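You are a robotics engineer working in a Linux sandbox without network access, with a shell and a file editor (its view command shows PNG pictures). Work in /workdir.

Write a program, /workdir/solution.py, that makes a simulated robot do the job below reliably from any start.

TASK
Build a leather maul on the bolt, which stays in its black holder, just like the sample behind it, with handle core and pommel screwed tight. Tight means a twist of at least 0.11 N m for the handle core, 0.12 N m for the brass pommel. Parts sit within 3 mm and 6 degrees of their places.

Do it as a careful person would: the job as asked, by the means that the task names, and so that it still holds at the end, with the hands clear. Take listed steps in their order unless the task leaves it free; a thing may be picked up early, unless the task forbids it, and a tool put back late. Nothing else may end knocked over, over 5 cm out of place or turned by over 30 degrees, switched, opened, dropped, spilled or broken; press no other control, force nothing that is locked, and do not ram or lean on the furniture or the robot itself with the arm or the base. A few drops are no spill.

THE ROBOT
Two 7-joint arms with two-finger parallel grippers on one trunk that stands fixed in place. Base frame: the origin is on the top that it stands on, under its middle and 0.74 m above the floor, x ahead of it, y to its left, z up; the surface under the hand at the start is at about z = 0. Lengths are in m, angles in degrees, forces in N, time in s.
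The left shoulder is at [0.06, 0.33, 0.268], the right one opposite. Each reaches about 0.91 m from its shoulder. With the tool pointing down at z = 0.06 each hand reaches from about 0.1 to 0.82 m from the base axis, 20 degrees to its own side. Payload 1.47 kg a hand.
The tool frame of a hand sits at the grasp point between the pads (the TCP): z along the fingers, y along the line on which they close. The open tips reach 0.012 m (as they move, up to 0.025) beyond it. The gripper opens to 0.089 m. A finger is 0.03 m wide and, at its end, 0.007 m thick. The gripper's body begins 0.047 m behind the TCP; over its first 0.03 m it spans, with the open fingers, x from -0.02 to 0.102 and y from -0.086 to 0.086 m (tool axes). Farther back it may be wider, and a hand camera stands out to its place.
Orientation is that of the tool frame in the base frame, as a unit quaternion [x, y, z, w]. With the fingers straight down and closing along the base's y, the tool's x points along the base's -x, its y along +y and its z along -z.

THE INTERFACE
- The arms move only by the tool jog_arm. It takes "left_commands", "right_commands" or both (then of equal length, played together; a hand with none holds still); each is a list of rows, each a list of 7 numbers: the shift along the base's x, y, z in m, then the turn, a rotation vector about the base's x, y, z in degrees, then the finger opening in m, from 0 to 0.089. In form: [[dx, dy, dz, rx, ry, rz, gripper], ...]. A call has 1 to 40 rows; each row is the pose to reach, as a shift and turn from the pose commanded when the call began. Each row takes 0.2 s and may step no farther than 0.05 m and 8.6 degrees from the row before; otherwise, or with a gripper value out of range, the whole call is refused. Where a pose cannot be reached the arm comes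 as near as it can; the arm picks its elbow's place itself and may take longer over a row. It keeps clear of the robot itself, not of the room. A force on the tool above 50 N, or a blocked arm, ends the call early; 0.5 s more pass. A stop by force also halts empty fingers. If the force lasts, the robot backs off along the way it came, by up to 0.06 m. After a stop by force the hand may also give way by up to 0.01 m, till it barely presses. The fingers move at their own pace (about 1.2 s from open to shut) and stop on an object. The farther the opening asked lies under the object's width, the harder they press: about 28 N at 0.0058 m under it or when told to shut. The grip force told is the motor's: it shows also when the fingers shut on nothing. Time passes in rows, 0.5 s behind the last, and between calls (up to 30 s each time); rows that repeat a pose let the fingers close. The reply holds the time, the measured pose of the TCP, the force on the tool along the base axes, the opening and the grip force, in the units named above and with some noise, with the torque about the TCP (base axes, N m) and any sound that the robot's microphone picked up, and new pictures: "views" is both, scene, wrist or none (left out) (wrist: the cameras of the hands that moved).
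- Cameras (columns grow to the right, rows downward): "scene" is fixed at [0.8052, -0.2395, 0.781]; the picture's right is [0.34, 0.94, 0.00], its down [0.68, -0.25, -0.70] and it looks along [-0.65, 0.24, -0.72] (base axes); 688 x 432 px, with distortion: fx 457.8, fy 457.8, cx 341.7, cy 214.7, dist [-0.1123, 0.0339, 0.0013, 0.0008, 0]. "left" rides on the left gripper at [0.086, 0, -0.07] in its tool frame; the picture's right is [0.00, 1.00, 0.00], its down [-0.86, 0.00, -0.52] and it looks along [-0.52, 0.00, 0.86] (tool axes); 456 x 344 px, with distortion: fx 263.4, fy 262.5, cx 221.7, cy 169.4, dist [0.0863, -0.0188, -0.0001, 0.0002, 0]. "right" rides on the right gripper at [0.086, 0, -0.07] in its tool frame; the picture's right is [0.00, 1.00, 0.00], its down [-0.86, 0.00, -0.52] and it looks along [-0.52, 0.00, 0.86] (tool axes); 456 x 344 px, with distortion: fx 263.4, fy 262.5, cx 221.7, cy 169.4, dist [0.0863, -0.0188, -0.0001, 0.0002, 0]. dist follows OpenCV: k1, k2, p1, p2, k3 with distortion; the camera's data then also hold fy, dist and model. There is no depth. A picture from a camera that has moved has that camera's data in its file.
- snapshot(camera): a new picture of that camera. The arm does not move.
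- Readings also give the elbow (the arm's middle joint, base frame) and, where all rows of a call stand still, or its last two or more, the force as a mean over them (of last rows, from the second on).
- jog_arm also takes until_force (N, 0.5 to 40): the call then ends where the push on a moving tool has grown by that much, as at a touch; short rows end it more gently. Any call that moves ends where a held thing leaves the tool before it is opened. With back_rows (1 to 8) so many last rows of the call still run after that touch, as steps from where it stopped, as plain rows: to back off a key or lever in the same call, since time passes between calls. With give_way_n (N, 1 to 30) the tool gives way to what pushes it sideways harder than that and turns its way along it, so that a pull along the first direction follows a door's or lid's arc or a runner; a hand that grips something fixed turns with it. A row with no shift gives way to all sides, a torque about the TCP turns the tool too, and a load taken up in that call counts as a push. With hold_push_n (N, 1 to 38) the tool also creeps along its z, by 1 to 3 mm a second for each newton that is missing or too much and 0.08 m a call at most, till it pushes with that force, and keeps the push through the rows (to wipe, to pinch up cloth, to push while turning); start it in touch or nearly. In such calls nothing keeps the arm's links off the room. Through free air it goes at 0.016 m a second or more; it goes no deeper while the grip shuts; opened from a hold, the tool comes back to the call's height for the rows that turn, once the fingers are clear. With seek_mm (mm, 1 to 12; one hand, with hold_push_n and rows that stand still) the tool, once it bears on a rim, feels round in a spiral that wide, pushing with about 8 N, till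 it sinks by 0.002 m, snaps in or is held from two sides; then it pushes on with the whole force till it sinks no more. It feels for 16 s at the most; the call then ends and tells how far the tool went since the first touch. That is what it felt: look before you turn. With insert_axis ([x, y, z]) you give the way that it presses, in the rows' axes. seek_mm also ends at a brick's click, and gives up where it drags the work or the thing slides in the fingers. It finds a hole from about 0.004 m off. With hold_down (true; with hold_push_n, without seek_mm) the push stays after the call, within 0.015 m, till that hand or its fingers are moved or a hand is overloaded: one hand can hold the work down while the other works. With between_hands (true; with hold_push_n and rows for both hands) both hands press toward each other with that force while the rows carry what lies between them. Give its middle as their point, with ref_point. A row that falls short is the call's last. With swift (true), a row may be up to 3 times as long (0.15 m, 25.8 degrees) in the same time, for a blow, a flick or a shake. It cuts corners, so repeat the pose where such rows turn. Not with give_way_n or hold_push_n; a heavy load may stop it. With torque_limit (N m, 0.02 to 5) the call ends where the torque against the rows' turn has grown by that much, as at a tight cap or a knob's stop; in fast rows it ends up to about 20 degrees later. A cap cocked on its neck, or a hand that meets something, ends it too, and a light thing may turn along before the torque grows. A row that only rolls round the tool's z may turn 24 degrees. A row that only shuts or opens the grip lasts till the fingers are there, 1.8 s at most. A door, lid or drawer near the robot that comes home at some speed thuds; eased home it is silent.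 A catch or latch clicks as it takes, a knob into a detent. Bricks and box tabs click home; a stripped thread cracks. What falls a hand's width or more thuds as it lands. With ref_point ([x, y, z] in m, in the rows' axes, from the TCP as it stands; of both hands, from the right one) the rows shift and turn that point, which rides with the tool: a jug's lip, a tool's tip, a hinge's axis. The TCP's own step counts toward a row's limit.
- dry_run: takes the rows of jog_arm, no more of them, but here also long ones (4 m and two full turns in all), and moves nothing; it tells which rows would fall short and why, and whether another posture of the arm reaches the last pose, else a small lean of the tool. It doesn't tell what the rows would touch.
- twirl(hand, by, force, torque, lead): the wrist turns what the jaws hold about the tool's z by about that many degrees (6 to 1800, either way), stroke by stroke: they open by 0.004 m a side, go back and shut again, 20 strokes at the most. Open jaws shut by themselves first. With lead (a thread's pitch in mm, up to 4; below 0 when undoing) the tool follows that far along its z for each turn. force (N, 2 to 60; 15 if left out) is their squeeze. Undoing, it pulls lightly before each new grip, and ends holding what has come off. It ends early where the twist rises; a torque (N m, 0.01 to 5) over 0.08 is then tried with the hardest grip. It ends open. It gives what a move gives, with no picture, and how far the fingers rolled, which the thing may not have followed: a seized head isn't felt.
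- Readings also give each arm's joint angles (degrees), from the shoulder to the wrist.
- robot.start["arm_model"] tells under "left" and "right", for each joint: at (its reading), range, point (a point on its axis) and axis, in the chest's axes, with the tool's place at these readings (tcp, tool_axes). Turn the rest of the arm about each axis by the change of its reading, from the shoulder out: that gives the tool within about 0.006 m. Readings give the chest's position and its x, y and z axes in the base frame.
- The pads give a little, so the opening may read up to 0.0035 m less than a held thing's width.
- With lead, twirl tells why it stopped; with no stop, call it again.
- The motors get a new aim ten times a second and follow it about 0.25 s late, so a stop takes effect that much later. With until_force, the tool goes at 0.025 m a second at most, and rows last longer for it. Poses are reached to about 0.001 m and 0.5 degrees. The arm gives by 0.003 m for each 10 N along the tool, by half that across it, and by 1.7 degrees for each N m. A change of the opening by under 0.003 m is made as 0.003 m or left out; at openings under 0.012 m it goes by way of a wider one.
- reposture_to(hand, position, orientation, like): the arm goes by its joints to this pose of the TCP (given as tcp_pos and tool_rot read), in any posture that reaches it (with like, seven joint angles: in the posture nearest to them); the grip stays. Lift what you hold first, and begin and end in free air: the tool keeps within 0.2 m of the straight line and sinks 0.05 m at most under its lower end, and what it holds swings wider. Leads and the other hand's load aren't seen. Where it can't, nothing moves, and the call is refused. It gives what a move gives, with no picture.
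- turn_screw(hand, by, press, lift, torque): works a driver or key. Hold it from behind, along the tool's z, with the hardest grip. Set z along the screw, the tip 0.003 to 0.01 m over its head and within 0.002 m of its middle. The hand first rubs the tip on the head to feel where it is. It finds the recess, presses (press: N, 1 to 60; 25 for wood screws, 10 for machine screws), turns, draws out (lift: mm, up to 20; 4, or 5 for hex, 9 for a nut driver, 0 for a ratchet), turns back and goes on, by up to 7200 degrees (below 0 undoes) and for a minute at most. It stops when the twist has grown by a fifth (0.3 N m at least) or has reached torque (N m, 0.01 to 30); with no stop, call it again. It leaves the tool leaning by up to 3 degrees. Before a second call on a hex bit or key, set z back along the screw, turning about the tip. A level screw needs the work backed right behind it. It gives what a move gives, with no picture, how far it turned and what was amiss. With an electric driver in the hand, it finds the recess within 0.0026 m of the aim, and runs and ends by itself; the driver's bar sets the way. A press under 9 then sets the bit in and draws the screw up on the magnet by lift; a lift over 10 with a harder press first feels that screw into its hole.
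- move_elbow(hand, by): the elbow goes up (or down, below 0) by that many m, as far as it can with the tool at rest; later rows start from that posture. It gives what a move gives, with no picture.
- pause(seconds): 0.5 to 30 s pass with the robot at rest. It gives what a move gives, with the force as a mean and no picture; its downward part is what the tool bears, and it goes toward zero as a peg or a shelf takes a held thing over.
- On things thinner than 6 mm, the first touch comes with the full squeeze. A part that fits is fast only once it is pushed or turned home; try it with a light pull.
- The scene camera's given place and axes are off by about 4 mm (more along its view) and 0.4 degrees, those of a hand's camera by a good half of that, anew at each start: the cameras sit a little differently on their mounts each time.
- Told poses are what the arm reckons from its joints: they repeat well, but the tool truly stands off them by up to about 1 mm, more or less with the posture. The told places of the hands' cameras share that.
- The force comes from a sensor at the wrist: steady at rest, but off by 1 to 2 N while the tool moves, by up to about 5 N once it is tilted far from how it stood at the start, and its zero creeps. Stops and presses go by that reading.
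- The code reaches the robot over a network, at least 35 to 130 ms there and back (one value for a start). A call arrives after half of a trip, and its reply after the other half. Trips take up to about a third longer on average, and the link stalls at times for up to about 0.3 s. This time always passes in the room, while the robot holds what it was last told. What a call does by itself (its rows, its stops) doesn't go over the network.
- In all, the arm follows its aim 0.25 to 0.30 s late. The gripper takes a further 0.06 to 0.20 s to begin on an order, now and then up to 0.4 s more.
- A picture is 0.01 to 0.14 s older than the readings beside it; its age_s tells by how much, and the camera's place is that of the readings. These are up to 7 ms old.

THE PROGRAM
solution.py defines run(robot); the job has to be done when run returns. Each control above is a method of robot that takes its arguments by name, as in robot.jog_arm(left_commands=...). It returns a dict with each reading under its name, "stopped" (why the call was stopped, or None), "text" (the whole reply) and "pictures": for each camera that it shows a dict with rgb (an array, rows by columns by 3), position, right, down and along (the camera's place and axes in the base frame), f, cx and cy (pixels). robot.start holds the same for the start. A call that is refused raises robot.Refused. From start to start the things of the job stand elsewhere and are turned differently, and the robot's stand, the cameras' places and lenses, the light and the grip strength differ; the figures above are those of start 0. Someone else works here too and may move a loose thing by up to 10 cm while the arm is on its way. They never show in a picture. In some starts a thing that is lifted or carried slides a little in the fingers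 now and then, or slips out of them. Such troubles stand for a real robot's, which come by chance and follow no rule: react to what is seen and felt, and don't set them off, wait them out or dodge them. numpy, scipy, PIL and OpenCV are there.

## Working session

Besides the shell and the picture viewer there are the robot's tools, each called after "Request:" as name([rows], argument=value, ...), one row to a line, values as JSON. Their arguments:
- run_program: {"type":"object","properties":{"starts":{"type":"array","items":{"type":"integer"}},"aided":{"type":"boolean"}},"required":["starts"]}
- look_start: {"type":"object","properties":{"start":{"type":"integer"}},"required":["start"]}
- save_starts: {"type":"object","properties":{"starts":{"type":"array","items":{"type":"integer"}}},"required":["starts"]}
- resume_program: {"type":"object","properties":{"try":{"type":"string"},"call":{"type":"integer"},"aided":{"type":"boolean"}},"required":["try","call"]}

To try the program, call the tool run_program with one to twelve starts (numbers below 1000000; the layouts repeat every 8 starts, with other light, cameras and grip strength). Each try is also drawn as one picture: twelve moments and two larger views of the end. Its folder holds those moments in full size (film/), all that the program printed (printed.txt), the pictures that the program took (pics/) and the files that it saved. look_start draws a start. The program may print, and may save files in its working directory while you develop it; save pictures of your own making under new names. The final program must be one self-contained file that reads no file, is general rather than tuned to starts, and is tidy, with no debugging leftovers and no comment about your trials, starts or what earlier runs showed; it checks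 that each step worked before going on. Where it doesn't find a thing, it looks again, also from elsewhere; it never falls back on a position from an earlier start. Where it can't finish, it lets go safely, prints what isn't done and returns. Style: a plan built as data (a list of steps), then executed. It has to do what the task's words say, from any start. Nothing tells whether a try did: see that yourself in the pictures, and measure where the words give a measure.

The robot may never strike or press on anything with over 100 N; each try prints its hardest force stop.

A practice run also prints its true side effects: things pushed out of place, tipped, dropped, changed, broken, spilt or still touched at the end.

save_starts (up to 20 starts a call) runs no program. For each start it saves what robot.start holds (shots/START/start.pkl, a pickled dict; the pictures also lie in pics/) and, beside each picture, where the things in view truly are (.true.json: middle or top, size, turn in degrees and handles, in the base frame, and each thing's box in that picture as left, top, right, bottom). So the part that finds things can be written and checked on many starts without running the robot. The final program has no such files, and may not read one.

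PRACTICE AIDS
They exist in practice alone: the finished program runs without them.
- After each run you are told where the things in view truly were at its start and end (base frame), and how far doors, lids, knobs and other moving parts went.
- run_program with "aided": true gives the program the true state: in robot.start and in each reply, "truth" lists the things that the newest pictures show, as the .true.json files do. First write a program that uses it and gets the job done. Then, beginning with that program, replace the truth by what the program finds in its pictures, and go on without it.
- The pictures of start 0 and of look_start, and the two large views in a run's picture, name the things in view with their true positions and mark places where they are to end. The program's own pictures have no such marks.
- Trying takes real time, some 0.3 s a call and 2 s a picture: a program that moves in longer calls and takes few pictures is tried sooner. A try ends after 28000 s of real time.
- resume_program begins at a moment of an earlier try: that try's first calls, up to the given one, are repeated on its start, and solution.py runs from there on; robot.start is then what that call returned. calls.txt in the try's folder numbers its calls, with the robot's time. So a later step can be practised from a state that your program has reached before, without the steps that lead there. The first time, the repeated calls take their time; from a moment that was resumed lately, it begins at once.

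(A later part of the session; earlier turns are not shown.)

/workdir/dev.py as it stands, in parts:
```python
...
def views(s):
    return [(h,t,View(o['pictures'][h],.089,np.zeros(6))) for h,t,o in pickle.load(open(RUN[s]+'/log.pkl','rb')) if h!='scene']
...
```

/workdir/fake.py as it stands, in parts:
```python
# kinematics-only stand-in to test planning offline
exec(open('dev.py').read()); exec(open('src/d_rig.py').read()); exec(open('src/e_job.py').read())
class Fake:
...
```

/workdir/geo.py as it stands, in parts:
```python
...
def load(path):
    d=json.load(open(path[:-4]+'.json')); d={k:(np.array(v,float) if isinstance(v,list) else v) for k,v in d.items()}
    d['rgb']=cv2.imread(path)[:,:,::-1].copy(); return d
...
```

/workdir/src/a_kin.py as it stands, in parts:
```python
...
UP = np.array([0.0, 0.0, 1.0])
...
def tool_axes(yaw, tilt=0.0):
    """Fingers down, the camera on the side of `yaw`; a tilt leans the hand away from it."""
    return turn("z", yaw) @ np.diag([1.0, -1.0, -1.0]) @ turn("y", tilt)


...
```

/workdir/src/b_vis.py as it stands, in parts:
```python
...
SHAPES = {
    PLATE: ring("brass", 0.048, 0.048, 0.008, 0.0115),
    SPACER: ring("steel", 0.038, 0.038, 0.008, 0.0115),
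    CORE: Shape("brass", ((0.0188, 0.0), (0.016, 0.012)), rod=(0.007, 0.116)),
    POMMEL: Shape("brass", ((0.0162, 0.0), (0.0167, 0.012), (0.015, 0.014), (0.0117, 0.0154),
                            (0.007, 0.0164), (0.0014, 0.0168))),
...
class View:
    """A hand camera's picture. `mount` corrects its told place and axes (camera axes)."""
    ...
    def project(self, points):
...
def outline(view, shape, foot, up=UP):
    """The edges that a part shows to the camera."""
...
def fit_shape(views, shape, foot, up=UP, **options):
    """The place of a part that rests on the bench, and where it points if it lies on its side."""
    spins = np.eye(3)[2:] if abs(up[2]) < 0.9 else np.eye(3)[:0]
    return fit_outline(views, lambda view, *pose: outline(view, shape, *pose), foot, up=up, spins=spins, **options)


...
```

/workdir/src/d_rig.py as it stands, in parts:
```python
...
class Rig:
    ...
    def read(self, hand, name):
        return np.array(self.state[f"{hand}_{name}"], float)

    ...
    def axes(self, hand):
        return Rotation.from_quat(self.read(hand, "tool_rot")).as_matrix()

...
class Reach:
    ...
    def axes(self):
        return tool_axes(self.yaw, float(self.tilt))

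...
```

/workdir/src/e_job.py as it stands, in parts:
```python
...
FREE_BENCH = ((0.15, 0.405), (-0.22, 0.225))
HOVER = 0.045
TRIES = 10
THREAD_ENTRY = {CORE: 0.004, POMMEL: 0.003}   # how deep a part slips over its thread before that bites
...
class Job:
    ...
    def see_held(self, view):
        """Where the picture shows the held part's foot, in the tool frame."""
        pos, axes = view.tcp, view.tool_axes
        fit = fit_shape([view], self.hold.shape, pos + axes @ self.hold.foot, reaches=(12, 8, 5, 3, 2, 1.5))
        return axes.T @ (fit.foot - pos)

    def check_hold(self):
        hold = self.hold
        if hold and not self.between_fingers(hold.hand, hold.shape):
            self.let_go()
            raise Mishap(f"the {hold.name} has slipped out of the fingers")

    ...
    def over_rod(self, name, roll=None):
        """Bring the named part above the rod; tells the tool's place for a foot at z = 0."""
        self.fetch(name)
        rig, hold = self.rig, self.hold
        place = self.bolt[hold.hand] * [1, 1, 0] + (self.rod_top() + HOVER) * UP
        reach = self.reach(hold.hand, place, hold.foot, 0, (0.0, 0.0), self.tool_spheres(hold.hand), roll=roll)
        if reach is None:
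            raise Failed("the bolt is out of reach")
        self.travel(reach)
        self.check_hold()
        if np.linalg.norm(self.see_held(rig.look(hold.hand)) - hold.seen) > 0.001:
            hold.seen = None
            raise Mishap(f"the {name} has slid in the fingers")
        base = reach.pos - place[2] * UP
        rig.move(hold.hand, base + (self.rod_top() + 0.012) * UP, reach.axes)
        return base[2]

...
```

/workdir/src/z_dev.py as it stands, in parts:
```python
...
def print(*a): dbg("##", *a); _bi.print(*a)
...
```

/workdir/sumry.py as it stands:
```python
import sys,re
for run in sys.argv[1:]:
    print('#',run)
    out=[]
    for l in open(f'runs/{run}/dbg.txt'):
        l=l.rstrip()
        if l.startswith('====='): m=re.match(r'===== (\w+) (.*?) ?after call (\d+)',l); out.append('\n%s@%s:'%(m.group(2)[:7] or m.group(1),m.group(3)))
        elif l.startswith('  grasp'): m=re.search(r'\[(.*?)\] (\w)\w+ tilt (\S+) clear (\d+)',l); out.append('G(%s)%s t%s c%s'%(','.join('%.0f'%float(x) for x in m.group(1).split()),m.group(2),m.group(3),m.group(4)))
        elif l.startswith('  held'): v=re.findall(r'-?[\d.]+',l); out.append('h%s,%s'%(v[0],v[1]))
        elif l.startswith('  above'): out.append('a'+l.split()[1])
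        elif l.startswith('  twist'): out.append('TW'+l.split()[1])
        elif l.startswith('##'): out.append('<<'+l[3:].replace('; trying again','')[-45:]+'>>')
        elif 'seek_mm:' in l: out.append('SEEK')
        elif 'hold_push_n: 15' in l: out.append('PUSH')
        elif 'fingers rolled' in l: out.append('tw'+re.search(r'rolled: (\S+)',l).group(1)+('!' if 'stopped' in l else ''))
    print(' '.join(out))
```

```bash
cd /workdir && python3 sumry.py 024_start24 024_start27 024_start31
```

```text
# 024_start24

brass p@44: G(240,-316)l t0 c20 h-0.2,0.7 h-0.7,0.6 a-0.1 a0.3 
58 mm r@64: G(234,-115)l t0 c19 h-0.4,0.6 h-0.4,0.7 a-0.3 a0.0 
54 mm r@82: G(137,-97)l t0 c20 h-0.2,0.6 h-1.1,0.4 a-0.3 a0.3 
50 mm r@100: G(106,-216)l t-10 c20 << 50 mm rawhide disc is no longer where it was>> 
50 mm r@109: 
50 mm r@109: G(146,-146)l t0 c20 h0.2,0.4 h-0.2,0.7 a-0.1 a1.0 
46 mm r@133: G(336,-87)l t0 c20 h-0.,0.5 h-0.4,0.6 a0.2 a1.0 
42 mm r@151: G(207,-200)l t0 c20 h-0.1,0.3 h-0.4,0.6 a-0.1 a0.6 
steel s@169: G(346,-324)l t0 c20 <<er, or something near it, is not where it was>> 
steel s@174: G(351,-322)l t0 c20 h-0.9,0.3 h-0.8,0.5 a-0.3 a0.3 
handle @193: G(60,-136)l t0 c20 h-0.1,0.4 h-0.3,0.2 a-0.7 tw480.0 tw480.0 tw287.0! tw1.0! 
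handle @215: TW-21 TW70 TW156 TW44 <<the handle core took a twist of only 0.11 N m>> 
handle @236: TW23 TW192 TW55 
black w@247: G(338,120)l t0 c20 h0.6,-0.2 h1.,0.1 a0.4 a0.1 
tan was@272: G(356,20)l t0 c20 h-0.6,0.2 h-0.5,0.2 a0.0 a-0.3 
brown w@291: G(330,269)l t0 c20 <<er, or something near it, is not where it was>> 
brown w@294: G(331,275)l t0 c20 h0.1,0.1 h-0.,1.2 <<the brown washer has slid in the fingers>> 
brown w@307: G(190,-150)l t0 c20 h-0.2,0.4 h-0.6,1.2 a0.0 a-0.2 
brown w@332: G(334,329)l t0 c20 h-0.1,0.1 h-0.6,0.8 a-0.0 a-0.2 
red was@351: G(242,102)l t0 c20 h-0.1,0.3 h-0.6,-0.1 a-0.1 a-0.2 
tan was@370: G(151,244)r t0 c12 h-0.4,0.2 h-0.2,0.3 a-0.3 a1.0 
red was@394: G(374,209)r t0 c20 h-0.2,0.2 h0.,0.4 a-0.1 a0.8 
brown w@413: G(120,179)r t0 c20 h0.1,0. h-0.5,-0.2 a-0.7 a1.0 
brown w@430: G(253,242)r t0 c20 h-0.2,-0.2 h-0.6,-0.2 a-0.4 a0.9 
tan was@449: G(137,1)r t0 c14 h0.,0.2 h-0.2,-0.1 a-0.2 a0.4 
black w@471: G(102,114)r t0 c20 h-0.5,-0.5 h0.,0.3 a-0.3 a0.7 
brass p@492: G(43,223)r t-10 c5 h-0.8,0.4 G(160,180)r t0 c20 h0.2,0.4 h-0.4,0.4 a-0.2 tw480.0 tw480.0 tw256.0! tw1.0! 
brass p@536: TW-10 TW170 TW-10 
inspect@548: <<The maul is built.>>
# 024_start27

brass p@44: G(214,-315)l t0 c20 h-0.1,0.1 h-0.8,0. a-0.3 a-0.9 
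58 mm r@64: G(320,-260)l t0 c20 h0.3,0. h0.2,0. a-0.8 a-0.5 
54 mm r@84: 
54 mm r@84: G(96,-8)r t-20 c15 h-0.1,0. G(270,180)r t0 c20 h0.5,0.1 h0.5,0.1 a0.6 a0.3 
50 mm r@132: G(124,-233)l t-10 c17 h-0.8,0.4 G(270,-220)l t0 c20 h0.5,0.1 h0.5,0.1 a-0.0 a1.5 
46 mm r@176: G(352,-143)l t0 c20 h0.2,0.1 h0.1,0.2 a-0.2 a1.3 
42 mm r@194: G(216,-130)l t0 c20 h0.7,0.1 h0.6,0.1 a0.1 a1.2 
steel s@212: G(416,-187)l t0 c20 h0.2,-0.3 h0.1,-0.5 a-0.3 a1.5 
handle @232: G(59,-140)l t0 c20 h0.2,-0.4 h0.2,-0.3 a-0.4 tw480.0 tw480.0 tw282.0! tw1.0! 
handle @254: TW-281 TW-291 TW-265 TW-211 TW-204 TW-200 TW-168 TW-162 TW-314 
black w@279: G(338,102)r t0 c20 h0.4,0. h-0.6,0.2 a0.0 a-0.2 
tan was@301: G(372,14)r t0 c20 h0.1,0.1 h-1.,0.1 <<the tan washer has slid in the fingers>> 
tan was@315: G(380,-20)r t0 c20 h0.1,0.2 h-1.1,0.1 <<the tan washer has slid in the fingers>> 
tan was@336: G(360,-80)r t0 c20 h-0.,0.1 h-1.1,-0.2 <<the tan washer has slid in the fingers>> 
tan was@360: G(380,-20)r t0 c20 h0.6,0.2 h-0.4,-0.3 <<the tan washer has slid in the fingers>> 
tan was@381: G(360,-80)r t0 c20 h0.6,-0. h-0.4,-0.1 a-0.4 a-0.5 
brown w@410: G(416,73)r t0 c20 h0.1,-0.1 h-1.2,0.2 <<the brown washer has slid in the fingers>> 
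brown w@422: G(380,0)r t0 c20 h0.4,-0.2 h-0.7,0.1 <<the brown washer has slid in the fingers>> 
brown w@443: G(260,-150)r t0 c20 h0.3,0.7 h-0.7,0.1 <<the brown washer has slid in the fingers>> 
brown w@464: G(370,-50)r t0 c20 h0.7,0. h-0.5,0.1 <<the brown washer has slid in the fingers>> 
brown w@483: G(260,-150)r t0 c20 h0.5,0.1 h-0.7,0.1 <<the brown washer has slid in the fingers>> 
brown w@504: G(380,0)r t0 c20 h0.3,-0.2 h-0.9,0.1 <<the brown washer has slid in the fingers>> 
brown w@525: G(380,0)r t0 c20 h0.3,-0.4 h-0.8,0.1 <<the brown washer has slid in the fingers>> 
brown w@546: G(260,-150)r t0 c20 h0.7,0.1 h-0.5,0.1 <<the brown washer has slid in the fingers>> 
brown w@567: G(370,-50)r t0 c20 h0.5,-0.1 h-0.7,0.1 <<the brown washer has slid in the fingers>> 
brown w@586: G(260,-150)r t0 c20 h0.4,0.1 h-0.7,0. <<ass pommel; compare the maul with the sample.>>
# 024_start31

brass p@43: G(198,-220)l t0 c20 h-0.5,0.4 h-0.9,0.1 a-0.5 a0.0 
58 mm r@61: G(399,-220)l t0 c20 h-0.2,0.1 h-0.3,0.2 a-0.3 a0.1 
54 mm r@81: G(128,4)l t0 c15 h0.4,0.1 h-0.,0.4 a0.2 a0.4 
50 mm r@102: G(102,-184)l t0 c20 h0.1,0.4 G(119,-253)l t-20 c14 h-1.2,0.1 G(350,-190)l t0 c20 h0.1,0.3 h0.1,0.2 a-0.2 a1.2 
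46 mm r@159: G(430,-9)l t0 c20 h-0.6,0.1 h-0.5,0.1 a0.3 a1.2 
42 mm r@177: G(259,-128)l t0 c20 h-0.1,0.2 h-0.2,0.2 a-0.0 a1.3 
steel s@195: G(297,-284)l t0 c20 h-0.5,-0. h-0.5,-0.2 a-0.4 a0.8 
handle @215: G(150,-150)l t0 c20 h-0.5,-0. h-0.6,-0. a-0.9 tw480.0 tw480.0 tw267.0! tw1.0! 
handle @237: TW-341 TW-352 TW-210 TW-228 TW-214 TW-225 TW-198 TW-131 TW-386 
black w@263: G(162,207)r t0 c20 h-0.4,1.1 h-0.8,0.3 a0.4 a-0.1 
tan was@284: G(379,113)r t0 c20 h0.9,0.7 h-0.,0.2 <<the tan washer has slid in the fingers>> 
tan was@297: G(150,-90)r t0 c20 h-0.4,-0.2 h-1.,-0. a0.0 a0.4 
brown w@324: G(465,138)r t0 c20 <<er, or something near it, is not where it was>> 
brown w@327: G(470,138)r t0 c20 h0.,-0. h-0.8,0.2 a0.1 a-0.2 
brown w@345: G(270,243)r t0 c20 h-0.2,0.9 h-0.9,0.2 <<the brown washer has slid in the fingers>> 
brown w@359: G(370,-120)r t0 c20 h-0.1,-0.1 h-0.8,-0. a0.1 a0.0 
red was@384: G(199,71)r t0 c18 h0.2,0.3 h-0.6,0.2 a-0.3 a-0.1 
tan was@403: G(205,273)r t0 c20 h0.1,0.4 h-0.8,0.3 a-0.1 a0.7 
red was@422: G(415,256)r t0 c20 h-0.3,0.6 h-1.3,0.1 <<the red washer has slid in the fingers>> 
red was@436: G(150,-90)r t0 c20 h0.1,0.2 h-0.4,-0.1 a-0.0 a0.9 
brown w@462: G(382,319)l t0 c20 h-0.1,0.1 h-0.5,0.1 a-0.1 a0.8 
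brown w@488: G(301,357)l t0 c20 h0.2,0. h-0.2,0.9 a-0.2 a0.5 
tan was@507: G(285,136)l t0 c20 h-0.3,0.5 h-0.5,0.4 a0.5 a0.6 
black w@526: G(388,192)r t0 c20 h-0.1,0.1 h-0.2,0.7 a0.0 a0.6 
brass p@548: G(91,228)r t-10 c7 h-1.3,0.3 G(200,220)r t0 c20 h0.7,0.7 h-0.9,0.5 <<the brass pommel has slid in the fingers>> 
brass p@584: G(150,-90)r t0 c20 h0.4,0.5 h-0.9,0.3 <<the brass pommel has slid in the fingers>> 
brass p@605: G(400,-90)r t0 c20 <<the brass pommel is no longer where it was>> 
brass p@618: 
brass p@618: G(402,-91)l t0 c20 h-0.8,0.4 h-0.6,0.1 a-0.6 tw480.0 tw480.0 tw267.0! tw1.0! 
brass p@654: TW10 TW30 TW250 TW10 
inspect@667: <<The maul is built.>>
```

View /workdir/runs/024_start24/film.png

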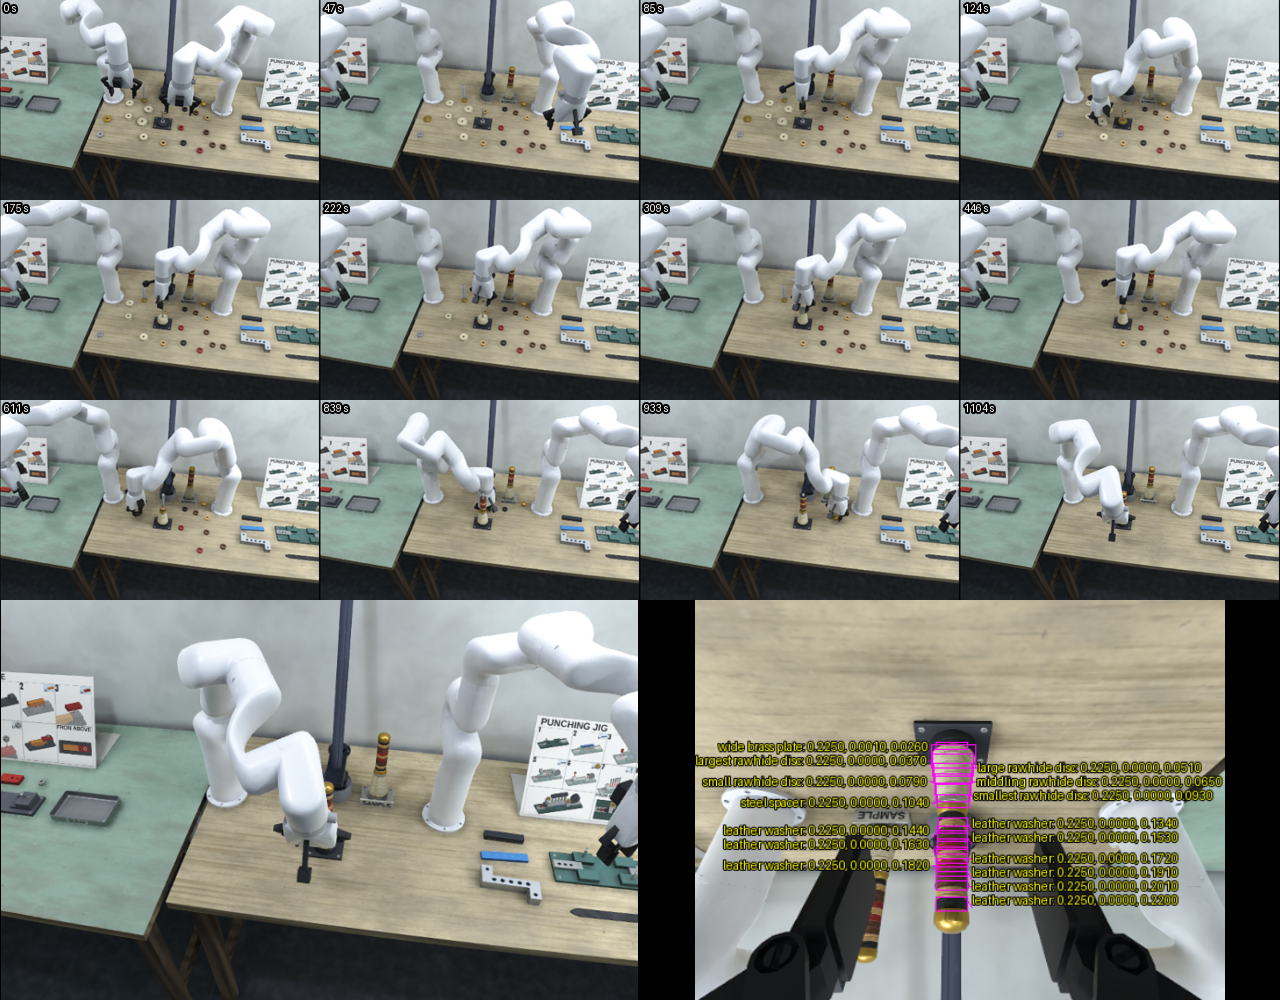

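```bash
cd /workdir && cat > t_h.py <<'P'
import sys,pickle,glob,numpy as np,cv2
exec(open('/workdir/tmp/lib.py').read()) if False else None
src="".join(open(f).read() for f in sorted(glob.glob('src/[a-e]_*.py')))
exec(src)
run=sys.argv[1]; ns=list(map(int,sys.argv[2:]))
V=pickle.load(open(f'runs/{run}/views.pkl','rb'))
print([(v['n'],v['by']) for v in V if ns[0]-3<v['n']<ns[-1]+3])
tiles=[]
for v in V:
    if ns[0]<=v['n']<=ns[-1] and v['by'] in('close_on','over_rod') and v['gap']<0.06 and (v['hold'] or True):
        view=View(v['pic'],v['gap'],v['mount'],v['wood'])
        c=view.project(view.tcp+view.tool_axes@[0,0,0.02]).round().astype(int)
        im=v['pic']['rgb'][c[1]-55:c[1]+55,c[0]-60:c[0]+60]
        tiles.append(cv2.resize(im,None,fx=3.5,fy=3.5,interpolation=cv2.INTER_CUBIC))
        print(v['n'],v['by'],v['gap'])
while len(tiles)%3: tiles.append(tiles[0]*0)
cv2.imwrite('tmp/h.png',np.vstack([np.hstack(tiles[i:i+3]) for i in range(0,len(tiles),3)])[...,::-1])
P
python3 t_h.py 024_start27 410 445; grep -h -A1 "held" runs/024_start27/dbg.txt | head -0
```

```text
[(412, 'take'), (414, 'close_on'), (418, 'close_on'), (422, 'over_rod'), (432, 'take'), (434, 'close_on'), (438, 'close_on'), (443, 'over_rod')]
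414 close_on 0.0435
418 close_on 0.032
422 over_rod 0.032
434 close_on 0.044
438 close_on 0.032
443 over_rod 0.032
```

View /workdir/tmp/h.png

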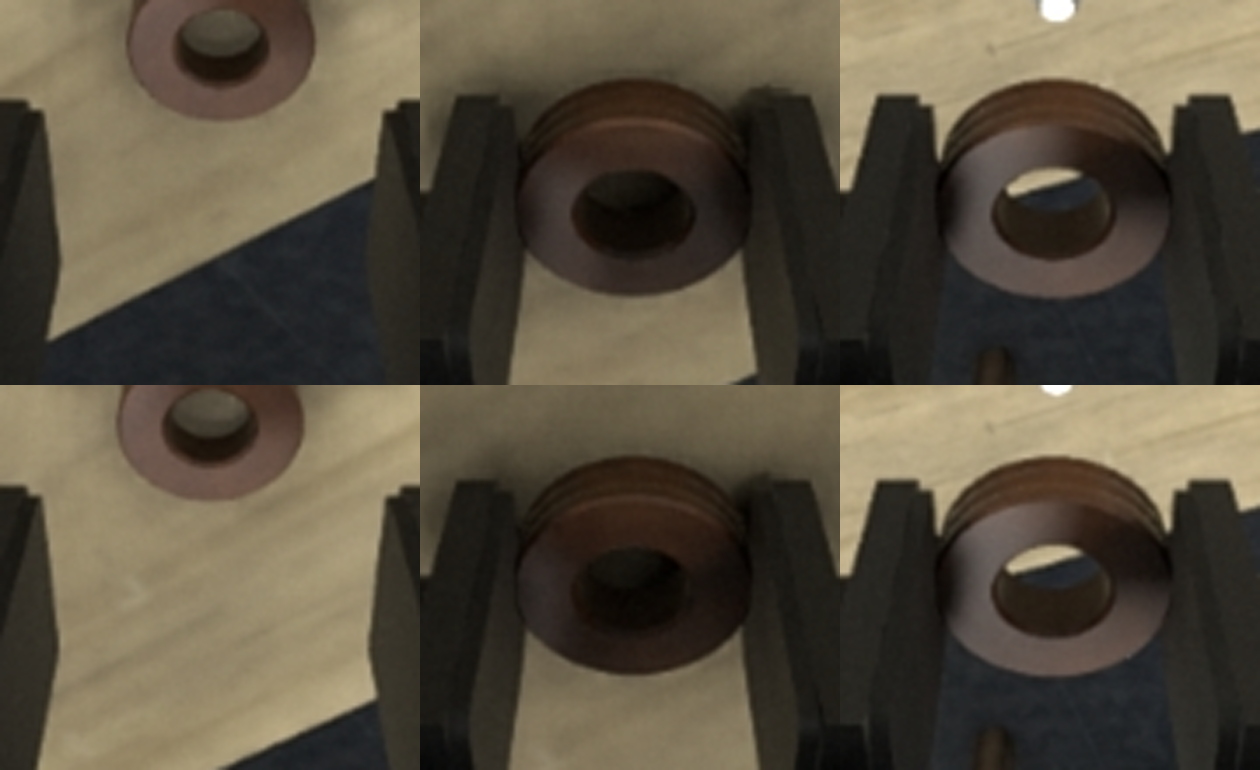

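```bash
cd /workdir && cat > t_s.py <<'P'
import sys,pickle,glob,numpy as np,cv2
src="".join(open(f).read() for f in sorted(glob.glob('src/[a-e]_*.py')))
exec(src)
pairs=[]
for run in sorted(glob.glob('runs/01[4-6]_*')+glob.glob('runs/024_*')):
    try: V=pickle.load(open(f'{run}/views.pkl','rb'))
    except Exception as e: continue
    for a,b in zip(V,V[1:]):
        if a['by']=='close_on' and b['by']=='over_rod' and b['hold']:
            pairs.append((run,a,b))
pickle.dump(pairs,open('tmp/pairs.pkl','wb'))
print(len(pairs))
P
python3 t_s.py; cat > t_s2.py <<'P'
import sys,pickle,glob,numpy as np,cv2
src="".join(open(f).read() for f in sorted(glob.glob('src/[a-e]_*.py')))
exec(src)
np.set_printoptions(precision=1,suppress=True,linewidth=200)
pairs=pickle.load(open('tmp/pairs.pkl','rb'))
def see(v,h):
    view=View(v['pic'],v['gap'],v['mount'],v['wood']); pos,axes=view.tcp,view.tool_axes
    fit=fit_shape([view],SHAPES[h['name']],pos+axes@h['foot'],reaches=(12,8,5,3,2,1.5))
    return (axes.T@(fit.foot-pos)-h['foot'])*1000,fit.score
R=[]
for i,(run,a,b) in enumerate(pairs):
    (p,s),(q,t)=see(a,b['hold']),see(b,b['hold'])
    R.append((np.linalg.norm(p-q),i,run[5:],b['n'],b['hold']['name'],p[:2],q[:2],round(s,2),round(t,2)))
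R.sort(key=lambda r:-r[0])
for r in R[:30]: print('%.1f'%r[0],*r[1:])
print(np.percentile([r[0] for r in R],[50,75,90,95]))
P
python3 t_s2.py
```

```text
330
9.1 29 014_start1 271 handle core [1.1 0.4] [10.1 -0.2] 0.72 0.14
7.0 273 024_start29 316 brown washer [-0.3  0.8] [6.7 0.6] 0.49 0.1
6.8 81 014_start3 320 tan washer [-0.3  0.1] [6.5 0.1] 0.7 0.11
6.3 136 016_start21 133 50 mm rawhide disc [ 0.1 -0.1] [ 6.4 -0.3] 0.51 0.26
3.8 39 014_start1 484 brown washer [1.  0.2] [-2.7 -0.3] 0.56 0.46
3.7 41 014_start1 531 brown washer [-0.2  0. ] [-3.9  0.2] 0.56 0.59
2.0 47 014_start1 675 black washer [-0.8 -0.4] [-2.8 -0.5] 0.56 0.53
1.6 327 024_start31 584 brass pommel [0.7 0.7] [-0.9  0.5] 0.31 0.84
1.5 128 016_start20 180 46 mm rawhide disc [0.2 0.1] [1.7 0.1] 0.61 0.56
1.4 328 024_start31 605 brass pommel [0.4 0.5] [-0.9  0.3] 0.57 0.84
1.3 294 024_start30 330 brown washer [0.4 0.5] [-0.1 -0.6] 0.57 0.49
1.2 237 024_start27 525 brown washer [ 0.3 -0.2] [-0.9  0.1] 0.5 0.59
1.2 238 024_start27 546 brown washer [ 0.3 -0.4] [-0.8  0.1] 0.5 0.62
1.2 232 024_start27 422 brown washer [ 0.1 -0.1] [-1.2  0.2] 0.52 0.55
1.2 213 024_start26 488 brown washer [ 0.2 -0.7] [0.1 0.5] 0.46 0.36
1.2 296 024_start30 370 red washer [0.2 0.3] [-0.7 -0.4] 0.57 0.46
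1.2 240 024_start27 586 brown washer [ 0.5 -0.1] [-0.7  0.1] 0.49 0.53
1.2 235 024_start27 483 brown washer [0.7 0. ] [-0.5  0.1] 0.5 0.61
1.2 228 024_start27 336 tan washer [0.1 0.2] [-1.1  0.1] 0.68 0.57
1.2 239 024_start27 567 brown washer [0.7 0.1] [-0.5  0.1] 0.5 0.61
1.2 138 016_start21 170 46 mm rawhide disc [-0.  -0.1] [-1.2 -0.4] 0.56 0.43
1.2 234 024_start27 464 brown washer [0.3 0.7] [-0.7  0.1] 0.56 0.55
1.2 236 024_start27 504 brown washer [0.5 0.1] [-0.7  0.1] 0.52 0.61
1.2 204 024_start26 272 black washer [ 0.2 -0.7] [-0.   0.5] 0.4 0.3
1.1 321 024_start31 436 red washer [-0.3  0.6] [-1.3  0.1] 0.43 0.65
1.1 241 024_start27 607 brown washer [0.4 0.1] [-0.7  0. ] 0.48 0.55
1.1 227 024_start27 315 tan washer [0.1 0.1] [-1.   0.1] 0.67 0.56
1.1 233 024_start27 443 brown washer [ 0.4 -0.2] [-0.7  0.1] 0.5 0.55
1.1 230 024_start27 381 tan washer [0.6 0.2] [-0.4 -0.3] 0.65 0.57
1.1 59 014_start2 293 tan washer [-0.2  0.1] [-1.2 -0.3] 0.51 0.42
[0.3 0.6 1.  1.2]
```

```bash
cd /workdir && cat > t_s3.py <<'P'
import sys,pickle,glob,numpy as np,cv2
src="".join(open(f).read() for f in sorted(glob.glob('src/[a-e]_*.py')))
exec(src)
pairs=pickle.load(open('tmp/pairs.pkl','rb'))
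tiles=[]
for i in map(int,sys.argv[1:]):
    run,a,b=pairs[i]
    for v in (a,b):
        view=View(v['pic'],v['gap'],v['mount'],v['wood'])
        c=view.project(view.tcp+view.tool_axes@[0,0,0.02]).round().astype(int)
        im=v['pic']['rgb'][c[1]-75:c[1]+75,c[0]-75:c[0]+75]
        t=cv2.resize(im,(300,300),interpolation=cv2.INTER_CUBIC); cv2.putText(t,str(i),(5,20),0,0.7,(255,0,0),2); tiles.append(t)
while len(tiles)%4: tiles.append(tiles[0]*0)
cv2.imwrite('tmp/h.png',np.vstack([np.hstack(tiles[i:i+4]) for i in range(0,len(tiles),4)])[...,::-1])
P
python3 t_s3.py 29 273 81 136 39 41 47 327
```

```text
(no output)
```

View /workdir/tmp/h.png

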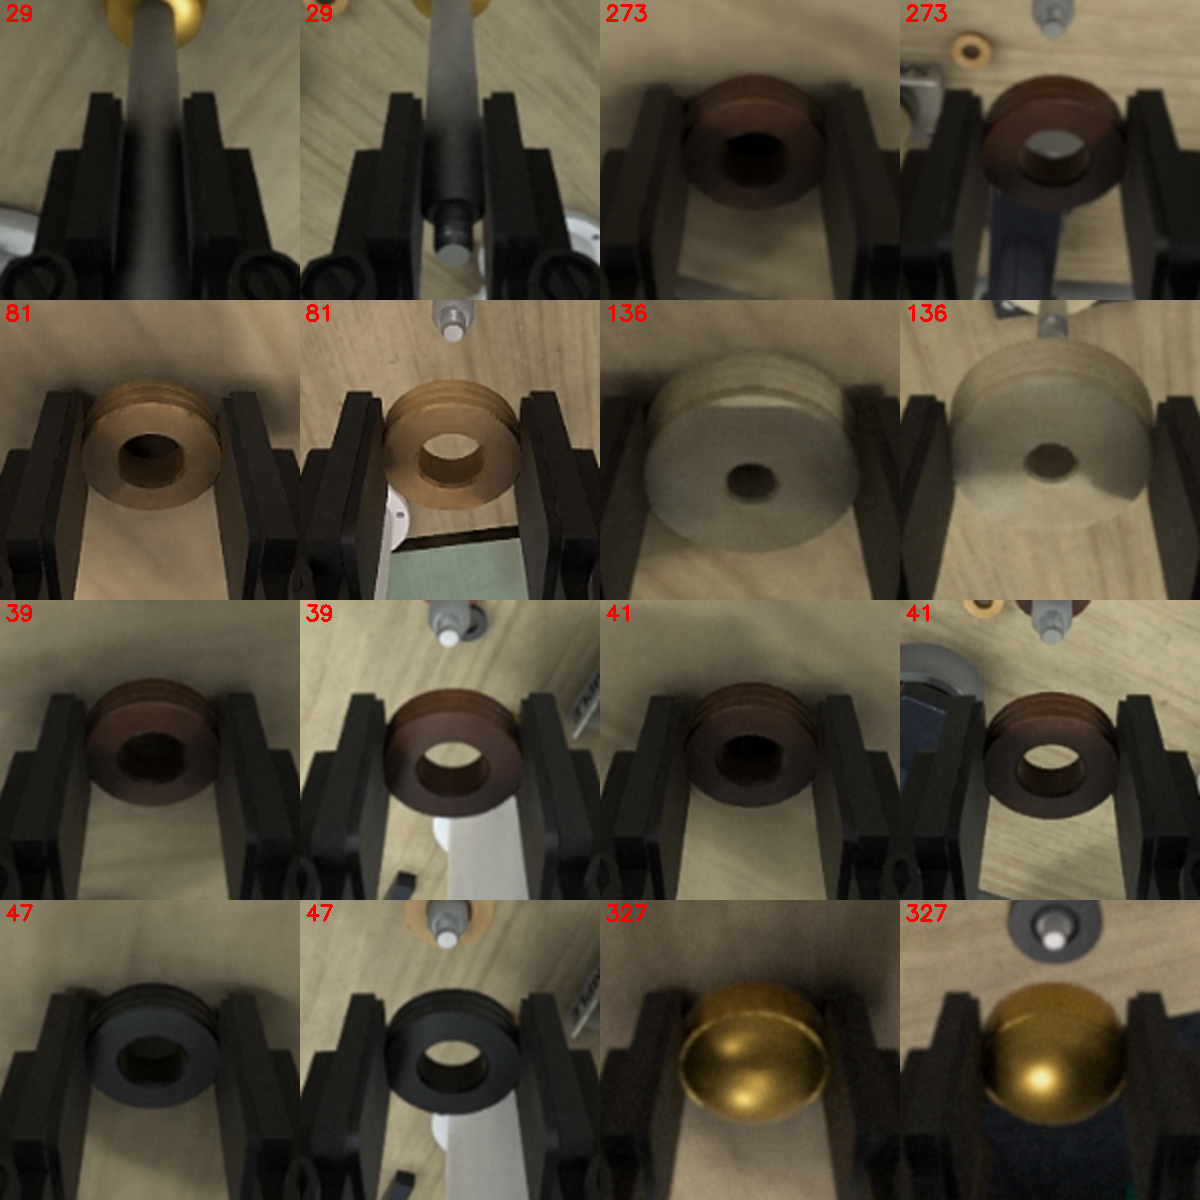

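```bash
cd /workdir && python3 - <<'P'
p='src/e_job.py'; s=open(p).read()
old=s[s.index("        pos, axes = view.tcp, view.tool_axes\n        fit = fit_shape([view], self.hold.shape"):s.index("    def check_hold")]
new='''        pos, axes = view.tcp, view.tool_axes
        fits = [fit_shape([view], self.hold.shape, pos + axes @ (self.hold.foot + [slide, 0.0, 0.0]))
                for slide in np.linspace(-0.009, 0.009, 13)]
        return axes.T @ (max(fits, key=lambda fit: fit.score).foot - pos)

'''
s=s.replace(old,new)
s=s.replace("hold.seen) > 0.001:","hold.seen) > MOST_SLIDE:").replace("HOVER = 0.045\n","HOVER, MOST_SLIDE = 0.045, 0.0018\n")
open(p,'w').write(s)
s=open('t_s2.py').read()
s=s.replace("    fit=fit_shape([view],SHAPES[h['name']],pos+axes@h['foot'],reaches=(12,8,5,3,2,1.5))","    fit=max([fit_shape([view],SHAPES[h['name']],pos+axes@(h['foot']+[d,0,0])) for d in np.linspace(-0.009,0.009,13)],key=lambda f:f.score)")
open('t_s2.py','w').write(s)
P
time python3 t_s2.py | head -22; for s in 24 25 26 27 28 29 30 31; do python3 sumry.py 024_start$s | grep -E "TW|tw" | sed 's/G(.*a-\?[0-9.]* //' | tr '\n' ' '; echo; done
```

```text
8.4 327 024_start31 584 brass pommel [-9.3 -0.4] [-0.9  0.4] 0.44 0.85
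8.1 326 024_start31 543 black washer [-0.1 -0. ] [-8.2  0.3] 0.47 0.41
6.8 29 014_start1 271 handle core [1.  0.4] [ 7.8 -0.3] 0.73 0.33
5.0 136 016_start21 133 50 mm rawhide disc [ 0.1 -0. ] [ 5.1 -0.2] 0.51 0.36
3.8 39 014_start1 484 brown washer [1.  0.1] [-2.7 -0.3] 0.57 0.46
3.4 41 014_start1 531 brown washer [-0.3 -0.1] [-3.6  0.1] 0.58 0.61
2.0 47 014_start1 675 black washer [-0.8 -0.4] [-2.8 -0.5] 0.57 0.53
1.6 230 024_start27 381 tan washer [0.6 0.2] [-1. -0.] 0.66 0.61
1.5 318 024_start31 379 brown washer [ 0.1 -0.3] [-1.4  0.2] 0.46 0.53
1.5 31 014_start1 320 black washer [-1.6  0.2] [-0.1  0.2] 0.53 0.62
1.5 204 024_start26 272 black washer [0.3 0.5] [-1. -0.] 0.48 0.54
1.5 87 014_start3 438 brown washer [-1.3  0.1] [0.2 0.2] 0.53 0.43
1.5 216 024_start26 556 black washer [-1.6 -0.1] [-0.1 -0. ] 0.53 0.5
1.5 241 024_start27 607 brown washer [0.4 0.1] [-1.1  0.1] 0.48 0.58
1.5 128 016_start20 180 46 mm rawhide disc [0.3 0.1] [1.7 0.1] 0.61 0.56
1.5 137 016_start21 152 50 mm rawhide disc [ 0.4 -0. ] [-1.1  0. ] 0.57 0.38
1.4 328 024_start31 605 brass pommel [0.5 0.4] [-0.9  0.3] 0.55 0.85
1.3 321 024_start31 436 red washer [-0.1  0.4] [-1.3  0.1] 0.52 0.65
1.3 294 024_start30 330 brown washer [0.4 0.6] [ 0.1 -0.7] 0.59 0.52
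1.3 159 024_start24 146 46 mm rawhide disc [0.  0.5] [-1.3  0.8] 0.53 0.47
1.3 313 024_start31 279 black washer [0.5 0.3] [-0.8  0.3] 0.48 0.55
1.3 232 024_start27 422 brown washer [ 0.  -0.1] [-1.2  0.2] 0.56 0.56
handle @193: tw480.0 tw480.0 tw287.0! tw1.0!  handle @215: TW-21 TW70 TW156 TW44 <<the handle core took a twist of only 0.11 N m>>  handle @236: TW23 TW192 TW55  brass p@492: tw480.0 tw480.0 tw256.0! tw1.0!  brass p@536: TW-10 TW170 TW-10  
handle @255: tw480.0 tw480.0 tw283.0! tw1.0!  handle @277: TW120 TW146 TW191 TW253 TW252 TW298 TW-30  brass p@589: tw480.0 tw480.0 tw258.0! tw2.0!  brass p@614: TW20 TW110 TW40 TW40 TW220 TW10  
handle @201: tw480.0 tw480.0 tw289.0! tw2.0!  handle @231: TW96 TW150 TW264 TW65  brass p@591: tw480.0 tw480.0 tw257.0! tw1.0!  brass p@623: TW0 TW10 TW130 TW60 TW50 TW270 TW0  
handle @232: tw480.0 tw480.0 tw282.0! tw1.0!  handle @254: TW-281 TW-291 TW-265 TW-211 TW-204 TW-200 TW-168 TW-162 TW-314  
handle @211: tw480.0 tw480.0 tw281.0! tw1.0!  handle @233: TW-26 TW30 TW169 TW16  brass p@493: tw480.0 tw480.0 tw256.0! tw1.0!  brass p@534: TW40 TW320 TW30  
handle @183: tw480.0 tw480.0 tw271.0! tw1.0!  handle @206: TW157 TW248 TW299 TW317 TW335 TW135  brass p@519: tw480.0 tw480.0 tw246.0! tw1.0!  brass p@560: TW-0 TW140 TW80 TW90 TW180 TW-0  
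handle @191: tw480.0 tw480.0 tw285.0! tw2.0!  handle @223: TW-399 TW-314 TW-192 TW-343  brass p@540: tw480.0 tw480.0 tw258.0! tw2.0!  brass p@566: TW10 TW40 TW20 TW70 TW230 TW10  
handle @215: tw480.0 tw480.0 tw267.0! tw1.0!  handle @237: TW-341 TW-352 TW-210 TW-228 TW-214 TW-225 TW-198 TW-131 TW-386  brass p@618: tw480.0 tw480.0 tw267.0! tw1.0!  brass p@654: TW10 TW30 TW250 TW10  
real	1m35.924s
user	1m35.673s
sys	0m0.296s
```

```bash
cd /workdir && cat > t_s4.py <<'P'
import sys,pickle,glob,numpy as np,cv2
src="".join(open(f).read() for f in sorted(glob.glob('src/[a-e]_*.py')))
exec(src)
np.set_printoptions(precision=1,suppress=True,linewidth=200)
pairs=pickle.load(open('tmp/pairs.pkl','rb'))
def grain(view,blur=1.2):
    down, right = np.gradient(cv2.GaussianBlur(np.sqrt(view.rgb + 10), None, blur), axis=(0, 1))
    slopes = right + 1j * down
    return np.sum(slopes ** 2, axis=2) / (np.sum(np.abs(slopes) ** 2, axis=2) + 0.15 ** 2) * view.free
def slide(before,after,shape,foot,up=UP):
    mask=np.zeros(before.free.shape,np.uint8)
    pixels=before.project(outline(before,shape,foot,up)[0])
    cv2.fillConvexPoly(mask,cv2.convexHull(np.round(pixels).astype(np.int32)),1)
    mask=cv2.dilate(mask,np.ones((7,7)))>0
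    a,b=grain(before)[mask],grain(after)
    shifts=np.arange(-25,26)
    sc=np.array([np.real(np.vdot(a,np.roll(b,-s,axis=0)[mask])) for s in shifts])/np.vdot(a,a).real
    return shifts[np.argmax(sc)],sc.max(),sc[24:27].max()
R=[]
for i,(run,a,b) in enumerate(pairs):
    va,vb=[View(v['pic'],v['gap'],v['mount'],v['wood']) for v in (a,b)]
    h=b['hold']
    s,m,z=slide(va,vb,SHAPES[h['name']],va.tcp+va.tool_axes@h['foot'])
    R.append((abs(s),i,run[5:],b['n'],h['name'],s,round(m,2),round(z,2)))
R.sort(key=lambda r:(-r[0],r[-1]))
for r in R[:22]: print(*r[1:])
print(np.bincount([r[0] for r in R])); print(np.percentile([r[-1] for r in R if r[0]<2],[0,1,5,50]))
P
time python3 t_s4.py
```

```text
29 014_start1 271 handle core -11 0.45 0.38
136 016_start21 133 50 mm rawhide disc -10 0.3 0.07
39 014_start1 484 brown washer 6 0.67 0.17
41 014_start1 531 brown washer 5 0.7 0.29
128 016_start20 180 46 mm rawhide disc -3 0.43 0.36
47 014_start1 675 black washer 3 0.7 0.5
139 016_start21 189 46 mm rawhide disc -2 0.52 0.51
193 024_start25 560 tan washer 1 0.37 0.37
319 024_start31 398 red washer 1 0.4 0.4
185 024_start25 334 tan washer 1 0.41 0.41
251 024_start28 294 tan washer 1 0.44 0.44
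236 024_start27 504 brown washer 1 0.45 0.45
239 024_start27 567 brown washer 1 0.46 0.46
87 014_start3 438 brown washer 1 0.47 0.47
169 024_start24 389 tan washer 1 0.47 0.47
231 024_start27 405 tan washer 1 0.48 0.48
237 024_start27 525 brown washer 1 0.48 0.48
254 024_start28 351 red washer 1 0.49 0.49
229 024_start27 360 tan washer 1 0.5 0.5
313 024_start31 279 black washer 1 0.5 0.5
315 024_start31 319 tan washer 1 0.5 0.5
320 024_start31 417 tan washer 1 0.5 0.5
[276  47   1   2   0   1   1   0   0   0   1   1]
[0.3 0.3 0.4 0.5]
real	0m18.313s
user	0m14.831s
sys	0m3.657s
```

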